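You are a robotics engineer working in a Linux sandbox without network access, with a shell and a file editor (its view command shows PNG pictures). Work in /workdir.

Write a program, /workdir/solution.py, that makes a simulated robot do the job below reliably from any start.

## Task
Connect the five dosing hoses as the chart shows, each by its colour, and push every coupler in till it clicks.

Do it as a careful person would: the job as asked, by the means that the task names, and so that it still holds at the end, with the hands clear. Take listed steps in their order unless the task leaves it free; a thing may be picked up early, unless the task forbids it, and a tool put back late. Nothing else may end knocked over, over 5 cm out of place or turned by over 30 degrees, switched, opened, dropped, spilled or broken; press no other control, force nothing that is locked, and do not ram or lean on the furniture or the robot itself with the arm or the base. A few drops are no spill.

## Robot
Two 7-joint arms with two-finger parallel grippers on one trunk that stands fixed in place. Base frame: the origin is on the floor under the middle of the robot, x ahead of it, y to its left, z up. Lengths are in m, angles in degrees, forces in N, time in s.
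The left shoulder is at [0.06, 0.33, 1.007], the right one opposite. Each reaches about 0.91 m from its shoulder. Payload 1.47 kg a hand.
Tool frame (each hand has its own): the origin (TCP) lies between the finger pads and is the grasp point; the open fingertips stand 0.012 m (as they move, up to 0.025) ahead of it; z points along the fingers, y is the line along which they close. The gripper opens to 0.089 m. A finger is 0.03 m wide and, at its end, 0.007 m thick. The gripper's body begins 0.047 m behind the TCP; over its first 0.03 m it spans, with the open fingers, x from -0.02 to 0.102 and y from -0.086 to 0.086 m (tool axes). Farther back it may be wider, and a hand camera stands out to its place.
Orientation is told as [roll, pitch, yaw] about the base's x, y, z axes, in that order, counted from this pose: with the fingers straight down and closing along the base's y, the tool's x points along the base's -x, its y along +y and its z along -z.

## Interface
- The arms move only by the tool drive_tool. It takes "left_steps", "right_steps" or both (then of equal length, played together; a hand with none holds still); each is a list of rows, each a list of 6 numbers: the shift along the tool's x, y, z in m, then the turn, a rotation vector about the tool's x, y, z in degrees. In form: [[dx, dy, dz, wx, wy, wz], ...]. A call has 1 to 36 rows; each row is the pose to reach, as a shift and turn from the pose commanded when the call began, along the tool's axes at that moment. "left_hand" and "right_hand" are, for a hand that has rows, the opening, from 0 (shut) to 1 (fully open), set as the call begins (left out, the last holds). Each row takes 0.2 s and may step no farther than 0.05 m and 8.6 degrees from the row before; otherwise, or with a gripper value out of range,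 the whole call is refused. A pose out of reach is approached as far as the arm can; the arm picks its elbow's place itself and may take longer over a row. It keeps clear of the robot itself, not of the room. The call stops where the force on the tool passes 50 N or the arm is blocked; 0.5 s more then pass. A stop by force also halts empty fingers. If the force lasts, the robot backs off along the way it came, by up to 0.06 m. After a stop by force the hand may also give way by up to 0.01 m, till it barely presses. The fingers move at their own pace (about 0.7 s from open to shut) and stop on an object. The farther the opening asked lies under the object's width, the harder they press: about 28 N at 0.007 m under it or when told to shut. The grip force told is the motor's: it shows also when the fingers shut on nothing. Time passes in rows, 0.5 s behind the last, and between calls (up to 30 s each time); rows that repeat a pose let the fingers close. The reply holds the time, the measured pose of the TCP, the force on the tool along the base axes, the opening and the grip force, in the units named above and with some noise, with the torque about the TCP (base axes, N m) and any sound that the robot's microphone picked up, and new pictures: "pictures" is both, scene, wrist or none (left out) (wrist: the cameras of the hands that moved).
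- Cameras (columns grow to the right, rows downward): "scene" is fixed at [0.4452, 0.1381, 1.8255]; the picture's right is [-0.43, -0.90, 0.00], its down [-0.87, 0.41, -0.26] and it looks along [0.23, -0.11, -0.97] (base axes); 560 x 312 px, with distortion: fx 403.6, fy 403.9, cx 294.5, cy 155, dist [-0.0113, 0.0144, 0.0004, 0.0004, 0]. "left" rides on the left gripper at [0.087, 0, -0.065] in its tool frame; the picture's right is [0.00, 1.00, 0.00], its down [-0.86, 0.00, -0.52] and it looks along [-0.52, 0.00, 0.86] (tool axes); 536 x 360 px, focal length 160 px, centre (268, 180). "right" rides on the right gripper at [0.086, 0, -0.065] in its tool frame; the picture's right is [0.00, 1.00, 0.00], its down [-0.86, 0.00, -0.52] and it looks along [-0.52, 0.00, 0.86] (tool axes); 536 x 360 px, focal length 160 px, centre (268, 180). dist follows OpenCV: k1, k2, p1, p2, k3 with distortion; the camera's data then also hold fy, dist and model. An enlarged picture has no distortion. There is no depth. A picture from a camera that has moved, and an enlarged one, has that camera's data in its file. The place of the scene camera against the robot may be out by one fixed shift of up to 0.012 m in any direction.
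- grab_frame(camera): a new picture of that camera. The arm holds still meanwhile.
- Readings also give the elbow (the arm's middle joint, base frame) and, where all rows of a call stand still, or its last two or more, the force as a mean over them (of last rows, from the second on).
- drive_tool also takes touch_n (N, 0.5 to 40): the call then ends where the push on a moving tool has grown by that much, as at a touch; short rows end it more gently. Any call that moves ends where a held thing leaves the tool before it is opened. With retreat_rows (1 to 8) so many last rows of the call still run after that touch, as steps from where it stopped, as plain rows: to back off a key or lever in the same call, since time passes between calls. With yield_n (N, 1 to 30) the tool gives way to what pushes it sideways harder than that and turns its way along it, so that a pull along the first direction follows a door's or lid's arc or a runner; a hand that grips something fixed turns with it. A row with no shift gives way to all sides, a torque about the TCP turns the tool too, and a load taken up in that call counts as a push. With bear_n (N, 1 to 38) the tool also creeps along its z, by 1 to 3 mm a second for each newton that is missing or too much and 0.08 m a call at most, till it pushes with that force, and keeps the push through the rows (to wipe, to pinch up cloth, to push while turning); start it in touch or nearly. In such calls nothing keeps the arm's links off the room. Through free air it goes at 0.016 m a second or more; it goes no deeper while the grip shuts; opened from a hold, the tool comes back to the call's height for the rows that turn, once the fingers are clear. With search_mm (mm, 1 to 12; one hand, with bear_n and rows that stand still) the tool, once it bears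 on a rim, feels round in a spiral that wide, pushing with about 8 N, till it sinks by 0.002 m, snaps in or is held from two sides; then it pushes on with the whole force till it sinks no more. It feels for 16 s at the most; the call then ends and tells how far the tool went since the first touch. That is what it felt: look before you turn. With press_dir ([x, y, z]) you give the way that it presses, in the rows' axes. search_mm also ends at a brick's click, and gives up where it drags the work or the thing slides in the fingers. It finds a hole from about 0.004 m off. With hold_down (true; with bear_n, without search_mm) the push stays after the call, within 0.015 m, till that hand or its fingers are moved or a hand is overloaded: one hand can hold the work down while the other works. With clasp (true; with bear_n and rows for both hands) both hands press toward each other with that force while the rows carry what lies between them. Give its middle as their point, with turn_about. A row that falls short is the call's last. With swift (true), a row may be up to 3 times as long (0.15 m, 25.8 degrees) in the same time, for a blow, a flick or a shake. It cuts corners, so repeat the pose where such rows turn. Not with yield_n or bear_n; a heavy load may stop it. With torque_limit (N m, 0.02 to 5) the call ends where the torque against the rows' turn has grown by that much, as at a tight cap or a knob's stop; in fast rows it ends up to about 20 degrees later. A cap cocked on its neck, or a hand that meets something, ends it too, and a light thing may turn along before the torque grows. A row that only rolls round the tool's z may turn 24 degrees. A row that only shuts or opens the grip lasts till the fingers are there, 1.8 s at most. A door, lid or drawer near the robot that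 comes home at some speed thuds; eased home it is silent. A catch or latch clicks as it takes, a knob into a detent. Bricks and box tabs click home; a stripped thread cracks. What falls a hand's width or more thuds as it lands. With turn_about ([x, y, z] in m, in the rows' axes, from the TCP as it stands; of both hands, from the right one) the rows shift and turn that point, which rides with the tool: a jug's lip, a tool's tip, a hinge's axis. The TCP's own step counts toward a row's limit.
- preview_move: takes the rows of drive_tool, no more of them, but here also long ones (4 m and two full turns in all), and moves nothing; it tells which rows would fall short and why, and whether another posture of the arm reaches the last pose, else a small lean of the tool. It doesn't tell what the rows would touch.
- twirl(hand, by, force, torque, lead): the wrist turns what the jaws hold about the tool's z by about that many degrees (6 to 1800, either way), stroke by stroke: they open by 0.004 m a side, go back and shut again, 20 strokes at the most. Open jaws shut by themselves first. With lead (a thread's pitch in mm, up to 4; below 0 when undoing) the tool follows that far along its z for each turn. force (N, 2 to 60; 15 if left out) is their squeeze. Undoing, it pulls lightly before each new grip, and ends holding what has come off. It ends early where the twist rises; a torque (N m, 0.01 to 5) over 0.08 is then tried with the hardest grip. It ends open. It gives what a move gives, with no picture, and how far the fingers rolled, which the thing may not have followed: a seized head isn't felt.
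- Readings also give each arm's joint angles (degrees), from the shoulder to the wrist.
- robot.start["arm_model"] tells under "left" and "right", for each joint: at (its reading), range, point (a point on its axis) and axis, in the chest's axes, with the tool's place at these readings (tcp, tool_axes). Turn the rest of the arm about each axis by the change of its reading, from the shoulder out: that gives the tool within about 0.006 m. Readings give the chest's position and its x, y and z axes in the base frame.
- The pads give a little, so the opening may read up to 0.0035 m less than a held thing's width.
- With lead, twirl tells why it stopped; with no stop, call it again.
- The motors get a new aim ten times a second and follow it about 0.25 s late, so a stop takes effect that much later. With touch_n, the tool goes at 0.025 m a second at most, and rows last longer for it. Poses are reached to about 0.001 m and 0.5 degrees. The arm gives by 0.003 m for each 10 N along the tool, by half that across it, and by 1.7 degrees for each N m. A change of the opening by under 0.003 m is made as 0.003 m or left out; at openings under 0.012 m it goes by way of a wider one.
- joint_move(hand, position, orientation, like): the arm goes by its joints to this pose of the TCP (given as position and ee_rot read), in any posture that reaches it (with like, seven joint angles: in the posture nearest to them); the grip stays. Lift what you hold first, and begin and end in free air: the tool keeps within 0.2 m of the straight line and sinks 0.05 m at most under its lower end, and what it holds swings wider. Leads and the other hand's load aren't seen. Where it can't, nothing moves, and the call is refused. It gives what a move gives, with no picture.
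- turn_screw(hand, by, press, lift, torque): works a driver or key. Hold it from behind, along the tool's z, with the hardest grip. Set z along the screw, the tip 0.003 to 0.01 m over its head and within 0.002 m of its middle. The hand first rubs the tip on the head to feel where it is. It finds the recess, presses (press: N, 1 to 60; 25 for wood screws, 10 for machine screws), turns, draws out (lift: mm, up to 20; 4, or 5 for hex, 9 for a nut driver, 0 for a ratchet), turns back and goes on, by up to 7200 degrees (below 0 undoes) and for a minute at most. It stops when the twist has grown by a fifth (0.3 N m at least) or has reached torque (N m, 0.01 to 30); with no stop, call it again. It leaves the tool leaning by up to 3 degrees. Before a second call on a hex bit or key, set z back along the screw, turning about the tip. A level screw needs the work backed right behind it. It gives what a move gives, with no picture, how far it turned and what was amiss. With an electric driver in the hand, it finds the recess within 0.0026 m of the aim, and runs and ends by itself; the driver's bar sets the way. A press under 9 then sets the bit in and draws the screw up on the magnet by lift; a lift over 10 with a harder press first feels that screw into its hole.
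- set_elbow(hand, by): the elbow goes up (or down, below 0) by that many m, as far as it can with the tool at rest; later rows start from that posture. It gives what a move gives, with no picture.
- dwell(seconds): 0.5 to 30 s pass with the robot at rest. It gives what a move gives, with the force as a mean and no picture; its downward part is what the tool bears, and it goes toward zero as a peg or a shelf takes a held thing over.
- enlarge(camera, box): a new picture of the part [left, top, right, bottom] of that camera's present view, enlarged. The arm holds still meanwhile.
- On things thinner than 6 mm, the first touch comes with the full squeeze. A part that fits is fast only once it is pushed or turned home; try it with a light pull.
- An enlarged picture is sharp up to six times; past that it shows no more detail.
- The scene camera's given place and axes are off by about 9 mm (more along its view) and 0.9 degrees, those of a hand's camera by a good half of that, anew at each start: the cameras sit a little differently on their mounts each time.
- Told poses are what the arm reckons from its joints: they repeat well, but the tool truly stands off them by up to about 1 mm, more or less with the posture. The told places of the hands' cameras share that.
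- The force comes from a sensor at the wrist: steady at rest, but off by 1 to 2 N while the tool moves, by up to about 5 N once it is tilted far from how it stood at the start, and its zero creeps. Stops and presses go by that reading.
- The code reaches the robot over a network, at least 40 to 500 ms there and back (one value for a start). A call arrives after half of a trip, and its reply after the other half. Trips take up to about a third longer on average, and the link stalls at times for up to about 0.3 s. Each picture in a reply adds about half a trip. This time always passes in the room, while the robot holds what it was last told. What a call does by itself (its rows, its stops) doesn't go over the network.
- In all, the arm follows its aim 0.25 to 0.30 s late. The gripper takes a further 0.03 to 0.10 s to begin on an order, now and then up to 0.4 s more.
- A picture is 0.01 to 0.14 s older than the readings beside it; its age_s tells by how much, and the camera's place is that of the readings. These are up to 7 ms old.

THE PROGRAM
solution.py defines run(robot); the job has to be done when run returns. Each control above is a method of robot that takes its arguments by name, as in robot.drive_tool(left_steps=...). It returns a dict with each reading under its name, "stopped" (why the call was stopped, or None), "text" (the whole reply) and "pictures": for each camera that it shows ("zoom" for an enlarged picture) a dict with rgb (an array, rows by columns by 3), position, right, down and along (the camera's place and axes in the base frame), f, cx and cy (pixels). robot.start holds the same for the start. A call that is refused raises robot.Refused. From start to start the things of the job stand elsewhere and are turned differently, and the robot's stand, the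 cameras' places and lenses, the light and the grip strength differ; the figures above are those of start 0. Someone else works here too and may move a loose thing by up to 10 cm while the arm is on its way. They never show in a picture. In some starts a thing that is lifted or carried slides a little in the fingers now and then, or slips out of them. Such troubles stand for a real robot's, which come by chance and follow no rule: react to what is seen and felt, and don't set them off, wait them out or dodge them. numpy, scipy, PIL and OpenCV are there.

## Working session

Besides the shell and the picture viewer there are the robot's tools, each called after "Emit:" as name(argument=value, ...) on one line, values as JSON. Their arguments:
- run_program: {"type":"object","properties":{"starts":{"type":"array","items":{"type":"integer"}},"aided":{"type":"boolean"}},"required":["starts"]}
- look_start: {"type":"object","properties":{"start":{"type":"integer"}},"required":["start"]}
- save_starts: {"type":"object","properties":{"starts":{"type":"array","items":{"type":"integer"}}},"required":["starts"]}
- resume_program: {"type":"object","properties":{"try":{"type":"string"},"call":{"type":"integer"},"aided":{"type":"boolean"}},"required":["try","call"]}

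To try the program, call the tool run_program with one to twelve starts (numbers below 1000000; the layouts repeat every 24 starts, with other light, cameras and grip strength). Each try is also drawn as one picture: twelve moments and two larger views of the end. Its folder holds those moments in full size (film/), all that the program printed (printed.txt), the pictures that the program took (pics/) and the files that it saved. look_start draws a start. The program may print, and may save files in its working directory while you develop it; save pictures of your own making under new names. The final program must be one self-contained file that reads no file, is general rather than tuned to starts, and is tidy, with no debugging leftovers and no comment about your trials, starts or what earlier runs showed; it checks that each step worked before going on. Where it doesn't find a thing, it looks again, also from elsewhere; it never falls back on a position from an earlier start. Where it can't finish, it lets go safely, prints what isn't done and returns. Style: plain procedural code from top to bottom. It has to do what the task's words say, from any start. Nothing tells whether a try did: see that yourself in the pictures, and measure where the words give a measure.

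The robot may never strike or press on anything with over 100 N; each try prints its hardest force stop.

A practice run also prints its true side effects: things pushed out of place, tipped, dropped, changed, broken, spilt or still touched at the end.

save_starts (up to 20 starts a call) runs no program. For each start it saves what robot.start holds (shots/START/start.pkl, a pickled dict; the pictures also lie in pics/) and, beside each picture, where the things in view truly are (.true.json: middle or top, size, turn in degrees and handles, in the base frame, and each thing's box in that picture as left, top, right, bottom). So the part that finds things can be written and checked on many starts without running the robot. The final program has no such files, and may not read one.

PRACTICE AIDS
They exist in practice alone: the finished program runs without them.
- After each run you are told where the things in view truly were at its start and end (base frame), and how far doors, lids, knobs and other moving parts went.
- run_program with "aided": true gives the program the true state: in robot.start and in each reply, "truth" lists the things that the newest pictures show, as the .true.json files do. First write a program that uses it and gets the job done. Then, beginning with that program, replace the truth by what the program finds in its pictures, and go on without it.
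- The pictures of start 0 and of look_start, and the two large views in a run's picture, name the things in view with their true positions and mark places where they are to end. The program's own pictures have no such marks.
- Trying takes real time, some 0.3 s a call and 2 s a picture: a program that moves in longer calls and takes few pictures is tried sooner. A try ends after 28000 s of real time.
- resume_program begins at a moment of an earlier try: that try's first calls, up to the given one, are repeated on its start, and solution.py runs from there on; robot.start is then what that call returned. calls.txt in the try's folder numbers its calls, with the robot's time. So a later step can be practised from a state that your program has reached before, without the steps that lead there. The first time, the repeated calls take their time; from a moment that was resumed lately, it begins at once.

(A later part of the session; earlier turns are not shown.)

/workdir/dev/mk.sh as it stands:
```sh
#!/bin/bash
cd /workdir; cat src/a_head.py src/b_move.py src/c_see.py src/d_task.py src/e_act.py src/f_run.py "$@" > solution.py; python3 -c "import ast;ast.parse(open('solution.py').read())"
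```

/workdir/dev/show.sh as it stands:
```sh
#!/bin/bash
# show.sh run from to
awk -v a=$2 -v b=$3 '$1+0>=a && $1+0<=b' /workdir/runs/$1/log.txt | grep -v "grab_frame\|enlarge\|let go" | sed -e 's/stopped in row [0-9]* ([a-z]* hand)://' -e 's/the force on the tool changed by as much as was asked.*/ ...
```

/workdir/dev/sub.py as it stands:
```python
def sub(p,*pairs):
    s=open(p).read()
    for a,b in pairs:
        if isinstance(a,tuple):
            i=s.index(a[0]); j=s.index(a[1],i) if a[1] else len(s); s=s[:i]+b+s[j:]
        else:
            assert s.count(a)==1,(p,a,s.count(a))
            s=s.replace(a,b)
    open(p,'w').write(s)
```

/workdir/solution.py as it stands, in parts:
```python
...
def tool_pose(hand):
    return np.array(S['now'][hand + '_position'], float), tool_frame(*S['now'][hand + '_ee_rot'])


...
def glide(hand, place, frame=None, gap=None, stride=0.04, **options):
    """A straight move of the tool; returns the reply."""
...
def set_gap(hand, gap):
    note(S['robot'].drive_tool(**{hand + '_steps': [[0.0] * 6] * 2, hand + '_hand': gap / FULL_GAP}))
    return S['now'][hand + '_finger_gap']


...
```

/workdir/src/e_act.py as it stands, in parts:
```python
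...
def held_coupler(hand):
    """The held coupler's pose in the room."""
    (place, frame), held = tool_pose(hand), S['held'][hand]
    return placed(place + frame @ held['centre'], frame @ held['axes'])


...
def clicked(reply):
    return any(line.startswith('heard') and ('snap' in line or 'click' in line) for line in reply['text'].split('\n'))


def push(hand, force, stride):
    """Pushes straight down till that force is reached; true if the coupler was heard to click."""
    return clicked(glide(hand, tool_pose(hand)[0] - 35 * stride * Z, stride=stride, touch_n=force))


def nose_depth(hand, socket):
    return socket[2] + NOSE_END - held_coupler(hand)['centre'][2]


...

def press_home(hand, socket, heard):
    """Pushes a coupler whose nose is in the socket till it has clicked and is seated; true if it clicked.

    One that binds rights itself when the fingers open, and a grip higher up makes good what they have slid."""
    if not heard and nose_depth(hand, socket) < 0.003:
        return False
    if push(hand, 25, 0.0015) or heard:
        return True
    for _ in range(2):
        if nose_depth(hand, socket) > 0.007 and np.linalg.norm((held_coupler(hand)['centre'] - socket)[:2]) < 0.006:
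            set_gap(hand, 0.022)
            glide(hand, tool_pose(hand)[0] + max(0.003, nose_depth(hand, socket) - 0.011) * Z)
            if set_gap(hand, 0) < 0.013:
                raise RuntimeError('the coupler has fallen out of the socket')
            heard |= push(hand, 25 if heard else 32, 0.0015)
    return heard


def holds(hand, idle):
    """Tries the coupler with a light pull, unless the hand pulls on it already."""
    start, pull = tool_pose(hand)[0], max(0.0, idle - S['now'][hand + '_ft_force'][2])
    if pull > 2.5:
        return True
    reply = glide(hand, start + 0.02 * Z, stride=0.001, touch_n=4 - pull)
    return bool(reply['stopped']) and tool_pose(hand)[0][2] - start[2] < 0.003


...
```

```bash
cd /workdir; dev/show.sh 022_start18 495 535; echo; dev/show.sh 022_start18 730 790;  echo; dev/show.sh 022_start7 125 155
```

```text
 498.4 #264 drive l [0.6277, 0.2279, 0.9556] [ 7 39 8 135 8 -87 -16] F [0.3, 0.3, 0.1] gap 0.0173 
 500.9 socket 1 [0.7018 0.2867 0.8965] [-0.4 -0.2 -0.5]
 500.9 held [-0.0107 0.0001 0.0235] lean 2.6 moved [-0.5 0.1 -0.4] short 0.0086 edges 32 match 0.82 err [ 0.7 -0.3 -1. ] tilt 12/12
 500.9 #267 drive l [0.6728, 0.2892, 0.9441] [ -2 39 6 131 -2 -76 -2] F [0.5, -0.4, 0.2] gap 0.0173 
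 505.0 #268 drive l {'touch_n': 2.5} [0.6805, 0.289, 0.9326] [ -2 42 6 128 -3 -77 -3] F [-0.5, 0.3, 0.5] gap 0.0173 
 507.9 nose [ 1.7 0.1 -2.5] tilt 0.2
 507.9 #269 drive l {'touch_n': 7} [0.6808, 0.2892, 0.9272] [ -2 43 6 128 -3 -77 -3] F [1.8, 0.1, -2.8] gap 0.0168 TOUCH
 510.1 push 7 False [ 1.8 0.2 -8. ] [0.04, 0.03, 0.01]
 510.1 hole [ 1.8 0.2 -8. ]
 510.1 #270 drive l {'touch_n': 25} [0.6816, 0.2892, 0.922] [ -2 46 6 125 -3 -82 -3] F [-2.5, 1.3, -0.8] gap 0.0163 TOUCH
 514.9 push 25 False [ 4.7 0.4 -11.9] [0.07, -0.07, -0.07]
 514.9 #271 drive l {'left_hand': 0.25} [0.6824, 0.2892, 0.922] [ -2 47 6 125 -3 -81 -3] F [0.3, 0.4, 0.5] gap 0.0221 
 516.4 #272 drive l [0.6825, 0.2893, 0.9244] [ -2 46 6 125 -3 -81 -3] F [0.0, 0.2, 0.4] gap 0.0221 
 517.8 #273 drive l {'left_hand': 0.0} [0.6825, 0.2892, 0.9244] [ -2 46 6 125 -3 -81 -3] F [0.3, 0.0, 0.6] gap 0.0163 
 519.5 #274 drive l {'touch_n': 32} [0.6839, 0.2888, 0.9111] [ -2 52 5 121 -4 -86 -3] F [-3.0, 0.4, 2.7] gap 0.0161 TOUCH
 525.6 push 32 True [ 9.1 -0.1 -21.3] [0.06, -0.03, -0.04]
 525.6 #275 drive l {'touch_n': 4.0} [0.6841, 0.2888, 0.9139] [ -2 51 6 122 -3 -85 -3] F [-0.9, 0.3, 0.1] gap 0.0161 TOUCH
 528.1 holds 0.2 True
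 528.1 #276 drive l {'left_hand': 0.34} [0.6843, 0.2887, 0.9117] [ -2 51 6 121 -4 -85 -3] F [0.5, 0.6, 0.2] gap 0.03 
 529.7 #277 drive l [0.6447, 0.2922, 0.9144] [ -2 48 5 130 -4 -91 -3] F [0.4, 0.2, 0.2] gap 0.03 
 531.4 === END blue [0, 1, 2, 8, 9] [[0.619, 0.295, 0.749], [0.639, -0.088, 0.761]]
 531.4 #278 drive l [0.6005, 0.1802, 0.9009] [ 5 29 10 145 -2 -65 -6] F [0.4, 0.2, 0.0] gap 0.03 
 534.4 #279 joint l [0.5561, 0.0665, 0.8877] [ 24 18 4 145 -1 -37 -2] dq 0 F [0.8, -0.1, 0.6] gap 0.03 

 739.5 hole [-0.2 6.1 -3.9]
 739.5 #368 drive r {'touch_n': 25} [0.7152, -0.1674, 0.8017] [ 24 73 -2 95 23 -79 -3] F [-1.7, 1.9, 0.5] gap 0.0161 TOUCH
 745.9 push 25 False [ 1.4 5. -30.5] [0.07, -0.21, -0.33]
 745.9 #369 drive r {'right_hand': 0.25} [0.7159, -0.167, 0.8018] [ 24 73 -2 95 23 -79 -3] F [-1.2, 2.4, 1.0] gap 0.0216 
 748.3 #370 drive r [0.7161, -0.1673, 0.8204] [ 24 70 -2 98 23 -79 -3] F [-1.2, 2.1, -2.5] gap 0.0221 
 749.6 #371 drive r {'right_hand': 0.0} [0.7162, -0.1671, 0.8204] [ 24 70 -2 98 23 -79 -3] F [-1.3, 2.2, -1.9] gap 0.018 
 751.4 #372 drive r {'touch_n': 32} [0.7209, -0.1658, 0.8116] [ 24 74 -2 93 23 -80 -3] F [-1.6, 2.3, -2.0] gap 0.0173 the arm was blocked (hand on something outside); the commanded pose 
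 756.5 push 32 False [ 8.8 6.9 -20. ] [0.1, -0.22, -0.35]
 756.5 #373 drive r {'touch_n': 20} [0.7212, -0.1656, 0.8431] [ 24 68 -2 98 23 -79 -3] F [-1.6, 2.1, -2.4] gap 0.0173 
 759.3 held [-0.0174 -0.0001 0.0134] lean -11.3 moved [ 1.7 -0.8 -1.9] short 0.0176 edges 19 match 0.46 err [ 14.5 0.7 -16.6] tilt 9/29
 759.3 #375 drive r {'right_hand': 0.0} [0.7213, -0.1656, 0.843] [ 24 68 -2 98 23 -79 -3] F [-1.3, 2.2, -2.4] gap 0.0173 
 762.1 putting down RuntimeError: the red coupler has slid in the fingers
 762.1 #376 drive r [0.6352, -0.166, 0.8995] [ 26 52 1 123 26 -89 -2] F [-1.3, 2.2, -2.3] gap 0.0173 
 765.6 #377 joint r [0.6434, -0.1765, 0.8493] [ 19 26 2 133 19 -29 -28] dq 1 F [-0.3, 1.7, -1.6] gap 0.0173 
 768.0 #378 joint r [0.6413, -0.1824, 0.8354] [ 12 23 4 125 18 0 -44] dq 1 F [0.3, 0.9, -1.2] gap 0.0173 
 769.8 #379 joint r [0.6521, -0.1875, 0.7983] [ 4 32 8 107 14 30 -57] dq 2 F [0.5, 0.3, -0.3] gap 0.0173 
 771.5 #380 drive r {'touch_n': 3} [0.6526, -0.1869, 0.7692] [ 4 36 8 107 14 26 -58] F [0.5, 0.6, 0.0] gap 0.0173 TOUCH
 774.8 #381 drive r {'right_hand': 0.34} [0.6525, -0.1869, 0.7692] [ 4 36 8 107 14 26 -58] F [0.8, 0.7, -0.1] gap 0.0295 
 776.3 #382 drive r [0.6456, -0.1964, 0.8126] [ 3 29 8 109 14 31 -57] F [0.4, 0.6, -0.2] gap 0.0295 
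 778.1 put down at [ 0.645 -0.1981 0.7506]
 778.1 !!! red hose: the red coupler has slid in the fingers
 778.1 === END red [0, 1, 2, 3, 4, 8, 9] [[0.578, 0.032, 0.749], [0.645, -0.198, 0.751]]
 778.1 #383 joint r [0.4746, -0.2681, 0.8509] [ 6 -8 2 160 0 2 0] dq 2 F [0.4, 1.0, -0.7] gap 0.0295 
 780.4 #386 joint r [0.535, -0.1275, 0.9111] [ 14 1 9 134 0 23 0] dq 9 F [0.7, 0.8, -0.8] gap 0.0295 
 783.1 spots red 1 [[0.644, -0.204, 0.766]]
 783.1 measure red [ 0.6459 -0.2069 0.7564] [-0.42 -0.76 -0.49] edges 34 match 0.89 err [-0.1 -0.9 0.4] tilt 61/60
 783.1 leans left {8: 1.66, 10: 1.43, 16: 1.03, 22: 1.09, 28: 1.14}
 783.1 leans right {8: 1.92, 10: 1.21, 16: 0.07, 22: 0.26, 28: 0.46}
 783.1 grip left 0.009 cost 1.37 depth 0.009 lean 16 z [ 0.45 -0.03 -0.89]
 783.1 grip right 0.009 cost 0.37 depth 0.009 lean 16 z [ 0.32 0.07 -0.94]
 783.1 #389 drive r {'right_hand': 0.26} [0.5348, -0.1278, 0.9111] [ 14 1 9 134 0 23 0] F [0.5, 1.0, -0.7] gap 0.0228 
 788.6 #390 joint r [0.6287, -0.2045, 0.8232] [ 12 23 1 120 -2 18 -42] dq 1 F [0.4, 0.6, -0.2] gap 0.0228 

 127.6 #84 drive r {'touch_n': 2.5} [0.7098, -0.2804, 0.8258] [ 10 52 -7 119 -1 -64 4] F [-0.5, -0.5, -0.5] gap 0.0184 TOUCH
 130.7 nose [ 1.2 -0.5 -3.4] tilt 0.1
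 130.7 #85 drive r {'touch_n': 7} [0.7101, -0.28, 0.8205] [ 10 53 -7 118 -1 -65 4] F [0.9, -0.3, -3.1] gap 0.0184 TOUCH
 132.7 push 7 False [ 1.7 -0.1 -8.6] [0.04, -0.02, 0.11]
 132.7 hole [ 1.7 -0.1 -8.6]
 132.7 #86 drive r {'touch_n': 25} [0.7105, -0.2795, 0.8154] [ 9 56 -6 116 -1 -69 5] F [-1.3, -0.1, -0.7] gap 0.0172 TOUCH
 137.1 push 25 False [ 4. 1.1 -12.6] [0.18, -0.18, 0.11]
 137.1 #87 drive r {'right_hand': 0.25} [0.7112, -0.2801, 0.8157] [ 9 56 -6 116 -1 -68 4] F [0.0, -1.0, -0.4] gap 0.022 
 138.4 #88 drive r [0.711, -0.2801, 0.8186] [ 9 55 -6 117 -1 -68 4] F [0.3, -0.7, -0.6] gap 0.022 
 139.5 #89 drive r {'right_hand': 0.0} [0.7107, -0.2797, 0.8187] [ 9 55 -6 117 -1 -68 4] F [-0.8, 0.1, 0.1] gap 0.0159 
 140.8 #90 drive r {'touch_n': 32} [0.7138, -0.28, 0.8045] [ 8 61 -6 112 0 -73 5] F [-3.0, 0.4, 1.7] gap 0.0159 TOUCH
 146.8 push 32 True [ 9.6 0.9 -22.1] [0.09, -0.18, 0.12]
 146.8 #91 drive r {'touch_n': 4.0} [0.714, -0.2801, 0.805] [ 8 60 -6 113 0 -72 5] F [-1.7, 0.7, -0.4] gap 0.0159 TOUCH
 149.0 holds -0.3 True
 149.0 #92 drive r {'right_hand': 0.34} [0.7152, -0.2806, 0.8052] [ 9 61 -6 112 0 -72 4] F [0.2, -1.0, -0.3] gap 0.03 
 150.2 #93 drive r [0.6761, -0.2838, 0.8181] [ 9 56 -6 122 0 -78 4] F [0.0, -0.9, -0.7] gap 0.03 
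 151.7 === END yellow [8, 9] [[0.628, 0.447, 0.751], [0.66, -0.014, 0.75]]
 151.7 #94 joint r [0.5272, -0.401, 0.9387] [ -5 -12 -2 157 5 -8 -2] dq 5 F [0.2, -0.3, 0.3] gap 0.03 
 154.0 #95 joint r [0.3796, -0.5198, 1.0604] [-32 -33 1 136 0 62 -1] dq 0 F [0.3, -0.7, 0.1] gap 0.03 
```

```bash
cd /workdir; cp -r src dev/src_022; cat > /tmp/p.py <<'EOF'
import sys; sys.path.insert(0,'dev')
from sub import sub
s=open('src/e_act.py').read()
a=s.index('def press_home'); b=s.index('def holds')
new='''def grip_higher(hand, socket):
    """Opens the fingers, so that a coupler that binds rights itself, and makes good what they have slid down it."""
    set_gap(hand, 0.022)
    glide(hand, tool_pose(hand)[0] + max(0.003, nose_depth(hand, socket) - 0.011) * Z)
    if set_gap(hand, 0) < 0.013:
        raise RuntimeError('the coupler has fallen out of the socket')


def press_home(hand, socket, heard):
    """Pushes a coupler whose nose is in the socket till it has clicked and is seated; true if it clicked."""
    if not heard and nose_depth(hand, socket) < 0.003:
        return False
    if push(hand, 25, 0.0015) or heard:
        return True
    for _ in range(2):
        if nose_depth(hand, socket) < 0.007 or np.linalg.norm((held_coupler(hand)['centre'] - socket)[:2]) > 0.006:
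            return False
        grip_higher(hand, socket)
        if push(hand, 32, 0.0015):
            grip_higher(hand, socket)
            push(hand, 25, 0.0015)
            return True
    return False


'''
open('src/e_act.py','w').write(s[:a]+new+s[b:])
EOF
python3 /tmp/p.py; dev/mk.sh dev/hook.py; grep -c "" solution.py; grep -h -A12 "push 32 True" runs/022*/log.txt | grep "push\|holds" | cut -c1-100 | head -80
```

```text
1490
 351.3   push 32 True [  7.6   2.8 -17.7] [0.12, 0.05, -0.09]
 358.2   push 25 False [  8.1   2.8 -11.2] [0.1, 0.06, -0.06]
 359.7   holds 0.4 True
 165.7   push 32 True [  9.    0.3 -21.6] [-0.04, -0.37, -0.39]
 168.5   holds -2.7 False
 525.6   push 32 True [  9.1  -0.1 -21.3] [0.06, -0.03, -0.04]
 528.1   holds 0.2 True
 644.9   push 32 True [  9.5  -1.5 -21. ] [0.01, -0.11, -0.02]
 647.4   holds 0.1 True
 914.9   push 32 True [  8.2  -0.5 -18.7] [0.01, -0.33, -0.33]
 923.2   push 25 False [ 10.5  -0.4 -12.1] [0.05, -0.4, -0.31]
 925.2   holds -2.4 True
 984.9   push 32 True [ 10.3   3.1 -21.2] [0.09, -0.32, -0.36]
 987.5   holds -2.3 False
 998.6   push 7 False [  1.9   1.2 -10.9] [0.17, -0.34, -0.37]
 100.6   push 32 True [  9.4  -1.5 -20.8] [-0.1, -0.89, -0.16]
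 102.9   holds -4.8 True
 441.3   push 32 True [  7.8  -1.  -18.8] [-0.05, -0.49, -0.04]
 448.6   push 25 False [  9.6  -1.  -11.7] [-0.08, -0.56, -0.05]
 450.0   holds -3.7 True
 297.8   push 32 True [  2.4   0.3 -13.7] [0.19, -0.24, 0.35]
 305.1   push 25 False [  3.5   0.7 -11.6] [0.21, -0.24, 0.34]
 306.8   holds -2.1 True
 101.9   push 32 True [  6.8  -3.1 -16.3] [-0.13, -0.24, -0.29]
 109.4   push 25 False [  8.3  -3.5 -10.7] [-0.13, -0.2, -0.3]
 111.3   holds -1.4 True
 318.0   push 32 True [  5.6   0.3 -12.8] [-0.15, 0.01, -0.32]
 325.6   push 25 False [ 6.   0.3 -9.9] [-0.09, 0.0, -0.29]
 327.6   holds 0.4 True
 507.0   push 32 True [  6.2   3.1 -14.1] [0.04, -0.24, -0.24]
 514.9   push 25 False [  6.6   3.3 -11.3] [0.01, -0.21, -0.28]
 516.8   holds -1.2 True
 677.2   push 32 True [  8.2   0.2 -17.7] [-0.05, -0.26, -0.28]
 684.7   push 25 False [  9.5   0.4 -11.3] [-0.05, -0.16, -0.29]
 686.5   holds -1.0 True
  92.8   push 32 True [  8.7  -3.  -16.1] [-0.09, -0.16, -0.07]
  94.9   holds -1.4 True
 453.0   push 32 True [  9.4  -3.7 -20.8] [-0.08, -0.2, 0.0]
 455.3   holds -1.5 True
 226.4   push 32 True [  4.3   0.8 -13.6] [0.15, -0.01, -0.04]
 233.7   push 25 False [  5.6   1.1 -11.7] [0.12, -0.03, -0.13]
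 235.4   holds -0.1 True
 514.0   push 32 True [  3.8   0.7 -13.7] [-0.01, 0.01, -0.02]
 520.8   push 25 False [  5.3   1.3 -10.5] [0.02, -0.1, -0.02]
 522.6   holds -0.2 True
 146.8   push 32 True [  9.6   0.9 -22.1] [0.09, -0.18, 0.12]
 149.0   holds -0.3 True
 503.3   push 32 True [  9.   -0.4 -18.6] [-0.02, -0.18, 0.25]
 505.5   holds -0.6 True
```

```bash
cd /workdir; dev/show.sh 022_start18 145 200; echo; dev/show.sh 022_start18 965 1010
```

```text
 145.1 #81 drive r {'touch_n': 2.5} [0.7103, -0.2795, 0.8271] [ 9 50 -6 120 -1 -62 6] F [-1.4, 2.8, -2.7] gap 0.0168 TOUCH
 148.1 nose [ 0.5 0.3 -2.3] tilt 0.3
 148.1 #82 drive r {'touch_n': 7} [0.7101, -0.2795, 0.8227] [ 9 51 -5 120 -1 -63 6] F [-1.0, 2.2, -5.5] gap 0.0168 TOUCH
 150.4 push 7 False [ 0.5 0.3 -6.6] [-0.01, -0.33, -0.33]
 150.4 hole [ 0.5 0.3 -6.6]
 150.4 #83 drive r {'touch_n': 25} [0.711, -0.2801, 0.8183] [ 8 54 -5 118 -1 -66 6] F [-2.3, 2.4, -1.6] gap 0.0161 TOUCH
 154.7 push 25 False [ 2.7 -0.1 -10.3] [-0.02, -0.43, -0.38]
 154.7 #84 drive r {'right_hand': 0.25} [0.7117, -0.2803, 0.8172] [ 8 53 -5 118 -1 -65 6] F [-1.1, 2.3, -2.3] gap 0.0221 
 156.2 #85 drive r [0.7116, -0.2803, 0.8208] [ 8 53 -5 118 -1 -65 6] F [-1.3, 2.1, -2.6] gap 0.0221 
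 157.6 #86 drive r {'right_hand': 0.0} [0.7117, -0.2803, 0.8208] [ 8 53 -5 118 -1 -65 6] F [-1.4, 2.2, -2.4] gap 0.0163 
 159.2 #87 drive r {'touch_n': 32} [0.7153, -0.2795, 0.806] [ 8 58 -5 114 0 -69 5] F [-5.1, 2.0, 0.4] gap 0.0161 TOUCH
 165.7 push 32 True [ 9. 0.3 -21.6] [-0.04, -0.37, -0.39]
 165.7 #88 drive r {'touch_n': 4.0} [0.7155, -0.2796, 0.8132] [ 8 57 -5 115 0 -69 5] F [-5.5, 2.0, -2.4] gap 0.0161 TOUCH
 168.5 holds -2.7 False
 168.5 #89 drive r {'touch_n': 20} [0.7168, -0.2792, 0.8355] [ 8 53 -5 117 0 -66 5] F [-1.6, 2.2, -2.8] gap 0.0161 ['heard: pop']
 170.9 held [-0.0041 0.0004 0.0161] lean 13.4 moved [ 5.4 -0.7 -8.1] short 0.0003 edges 24 match 0.71 err [-0.5 -0.4 0.7] tilt 1/1
 170.9 #91 drive r {'right_hand': 0.0} [0.7168, -0.2792, 0.8351] [ 8 53 -5 117 0 -66 5] F [-1.5, 2.1, -2.8] gap 0.0161 
 173.6 putting down RuntimeError: the green coupler has slid in the fingers
 173.6 #92 drive r [0.6344, -0.2804, 0.891] [ 10 37 -5 139 0 -72 4] F [-1.2, 2.0, -2.6] gap 0.0161 
 176.7 #93 joint r [0.6426, -0.2335, 0.8504] [ 15 20 -7 131 -13 -8 54] dq 10 F [0.0, 1.4, -1.7] gap 0.0161 
 179.3 #94 joint r [0.6412, -0.2106, 0.8421] [ 22 23 -9 116 -31 24 89] dq 0 F [-0.3, 1.1, -0.4] gap 0.0161 
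 181.3 #95 joint r [0.6514, -0.1871, 0.8095] [ 37 41 -12 95 -47 56 122] dq 1 F [-0.4, -0.2, 0.3] gap 0.0161 
 183.3 #96 drive r {'touch_n': 3} [0.6521, -0.1855, 0.7796] [ 37 44 -13 94 -47 54 124] F [0.2, -0.3, 1.3] gap 0.0161 TOUCH
 186.9 #97 drive r {'right_hand': 0.34} [0.6521, -0.1855, 0.7795] [ 37 44 -13 94 -47 54 124] F [-0.1, 0.0, 0.5] gap 0.03 
 188.4 #98 drive r [0.6382, -0.1605, 0.8123] [ 40 41 -12 94 -46 59 123] F [-0.3, -0.1, 0.8] gap 0.03 
 190.2 put down at [ 0.655 -0.1943 0.7652]
 190.2 !!! green hose: the green coupler has slid in the fingers
 190.2 === END green [9] [[0.655, -0.194, 0.765], [0.66, -0.359, 0.749]]
 190.2 #99 joint r [0.4847, -0.2646, 0.8652] [ 9 -9 0 157 0 6 0] dq 0 F [0.1, 1.1, -1.0] gap 0.03 
 193.8 #102 joint r [0.5452, -0.1242, 0.925] [ 17 1 6 131 -1 26 0] dq 6 F [0.1, 0.6, -0.6] gap 0.03 
 196.7 spots green 1 [[0.68, -0.237, 0.768]]
 196.7 measure green [ 0.6784 -0.2368 0.7677] [-0.16 0.17 -0.97] edges 33 match 0.81 err [ 0.4 -0.8 0.7] tilt 13/13
 196.7 leans right {8: 1.94, 10: 1.13, 16: 0.04, 22: 0.24, 28: 0.44}
 196.7 grip right 0.009 cost 0.89 depth 0.008 lean 16 z [ 0.9 0.03 -0.43]
 196.7 #105 drive r {'right_hand': 0.26} [0.5451, -0.1242, 0.925] [ 17 1 6 131 -1 26 0] F [-0.1, 0.7, -1.2] gap 0.0228 

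 966.3 nose [ 0.5 0.1 -2.6] tilt 0.1
 966.3 #486 drive r {'touch_n': 7} [0.7079, -0.061, 0.8467] [ 41 54 -17 110 12 -52 11] F [-0.1, 3.4, -5.3] gap 0.0185 TOUCH
 968.4 push 7 False [ 0.2 0.4 -7. ] [0.11, -0.27, -0.35]
 968.4 hole [ 0.2 0.4 -7. ]
 968.4 #487 drive r {'touch_n': 25} [0.7104, -0.0602, 0.8438] [ 40 56 -17 108 14 -55 11] F [-5.1, 1.0, -2.2] gap 0.0168 TOUCH
 973.1 push 25 False [ 4.5 1.5 -9. ] [0.15, -0.4, -0.31]
 973.1 #488 drive r {'right_hand': 0.25} [0.7109, -0.0605, 0.8437] [ 40 56 -17 108 14 -55 11] F [-1.0, 2.3, -2.4] gap 0.0216 
 974.8 #489 drive r [0.7108, -0.0604, 0.8464] [ 40 56 -17 108 14 -55 11] F [-1.4, 2.2, -2.2] gap 0.0216 
 976.2 #490 drive r {'right_hand': 0.0} [0.7109, -0.0605, 0.8464] [ 40 56 -17 108 14 -55 11] F [-1.3, 1.9, -2.1] gap 0.0173 
 977.8 #491 drive r {'touch_n': 32} [0.7141, -0.0592, 0.8305] [ 40 61 -16 104 15 -59 11] F [-3.9, 0.7, 0.2] gap 0.0161 TOUCH
 984.9 push 32 True [ 10.3 3.1 -21.2] [0.09, -0.32, -0.36]
 984.9 #492 drive r {'touch_n': 4.0} [0.7143, -0.0592, 0.8339] [ 40 60 -16 104 15 -58 11] F [-3.5, 1.3, -2.5] gap 0.0161 TOUCH
 987.5 holds -2.3 False
 987.5 #493 drive r {'touch_n': 20} [0.7146, -0.0593, 0.8615] [ 40 56 -17 107 14 -57 10] F [-1.3, 2.0, -2.7] gap 0.0161 ['heard: pop']
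 990.0 held [-0.0067 0.0001 0.0163] lean 9.4 moved [ 2.8 -0.3 -6.2] short 0.0034 edges 21 match 0.63 err [ 1.7 0.4 -3.4] tilt 2/1
 990.0 #495 drive r [0.7066, -0.0616, 0.8566] [ 40 57 -17 108 15 -61 10] F [-1.1, 2.3, -2.7] gap 0.0161 
 992.7 #496 drive r {'touch_n': 2.5} [0.7128, -0.0596, 0.8449] [ 40 60 -16 104 15 -61 10] F [-1.4, 2.2, -2.5] gap 0.0161 
 995.6 nose [ 1.7 0.9 -2.3] tilt 0.2
 995.6 #497 drive r {'touch_n': 7} [0.7128, -0.0594, 0.8362] [ 40 62 -16 103 16 -62 10] F [-1.1, 2.5, -2.4] gap 0.0161 TOUCH
 998.6 push 7 False [ 1.9 1.2 -10.9] [0.17, -0.34, -0.37]
 998.6 hole [ 1.9 1.2 -10.9]
 998.6 #498 drive r {'touch_n': 25} [0.7137, -0.0592, 0.829] [ 39 64 -16 102 16 -63 10] F [-0.9, 2.6, -1.0] gap 0.0161 TOUCH
1003.2 push 25 True [ 3.3 1.5 -17.9] [0.14, -0.49, -0.42]
1003.2 #499 drive r {'touch_n': 4.0} [0.714, -0.0591, 0.8293] [ 39 64 -16 102 16 -62 10] F [2.5, 3.8, -1.5] gap 0.0161 TOUCH
1004.5 holds -2.7 True
1004.5 #500 drive r {'right_hand': 0.34} [0.7124, -0.0603, 0.8298] [ 39 63 -16 103 16 -62 10] F [-0.8, 2.9, -1.2] gap 0.0295 
1006.0 #501 drive r [0.6743, -0.0703, 0.8401] [ 41 58 -15 113 16 -67 10] F [-1.5, 2.2, -2.2] gap 0.0295 
1007.8 #502 joint r [0.5396, -0.4266, 0.8405] [-10 13 -1 156 -1 -34 1] dq 1 F [-0.3, 0.5, -1.6] gap 0.0295 
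1010.0 #505 joint r [0.5602, -0.3062, 0.8711] [ 4 3 0 149 3 -7 -2] dq 2 F [0.1, 0.7, -0.8] gap 0.0295 
```

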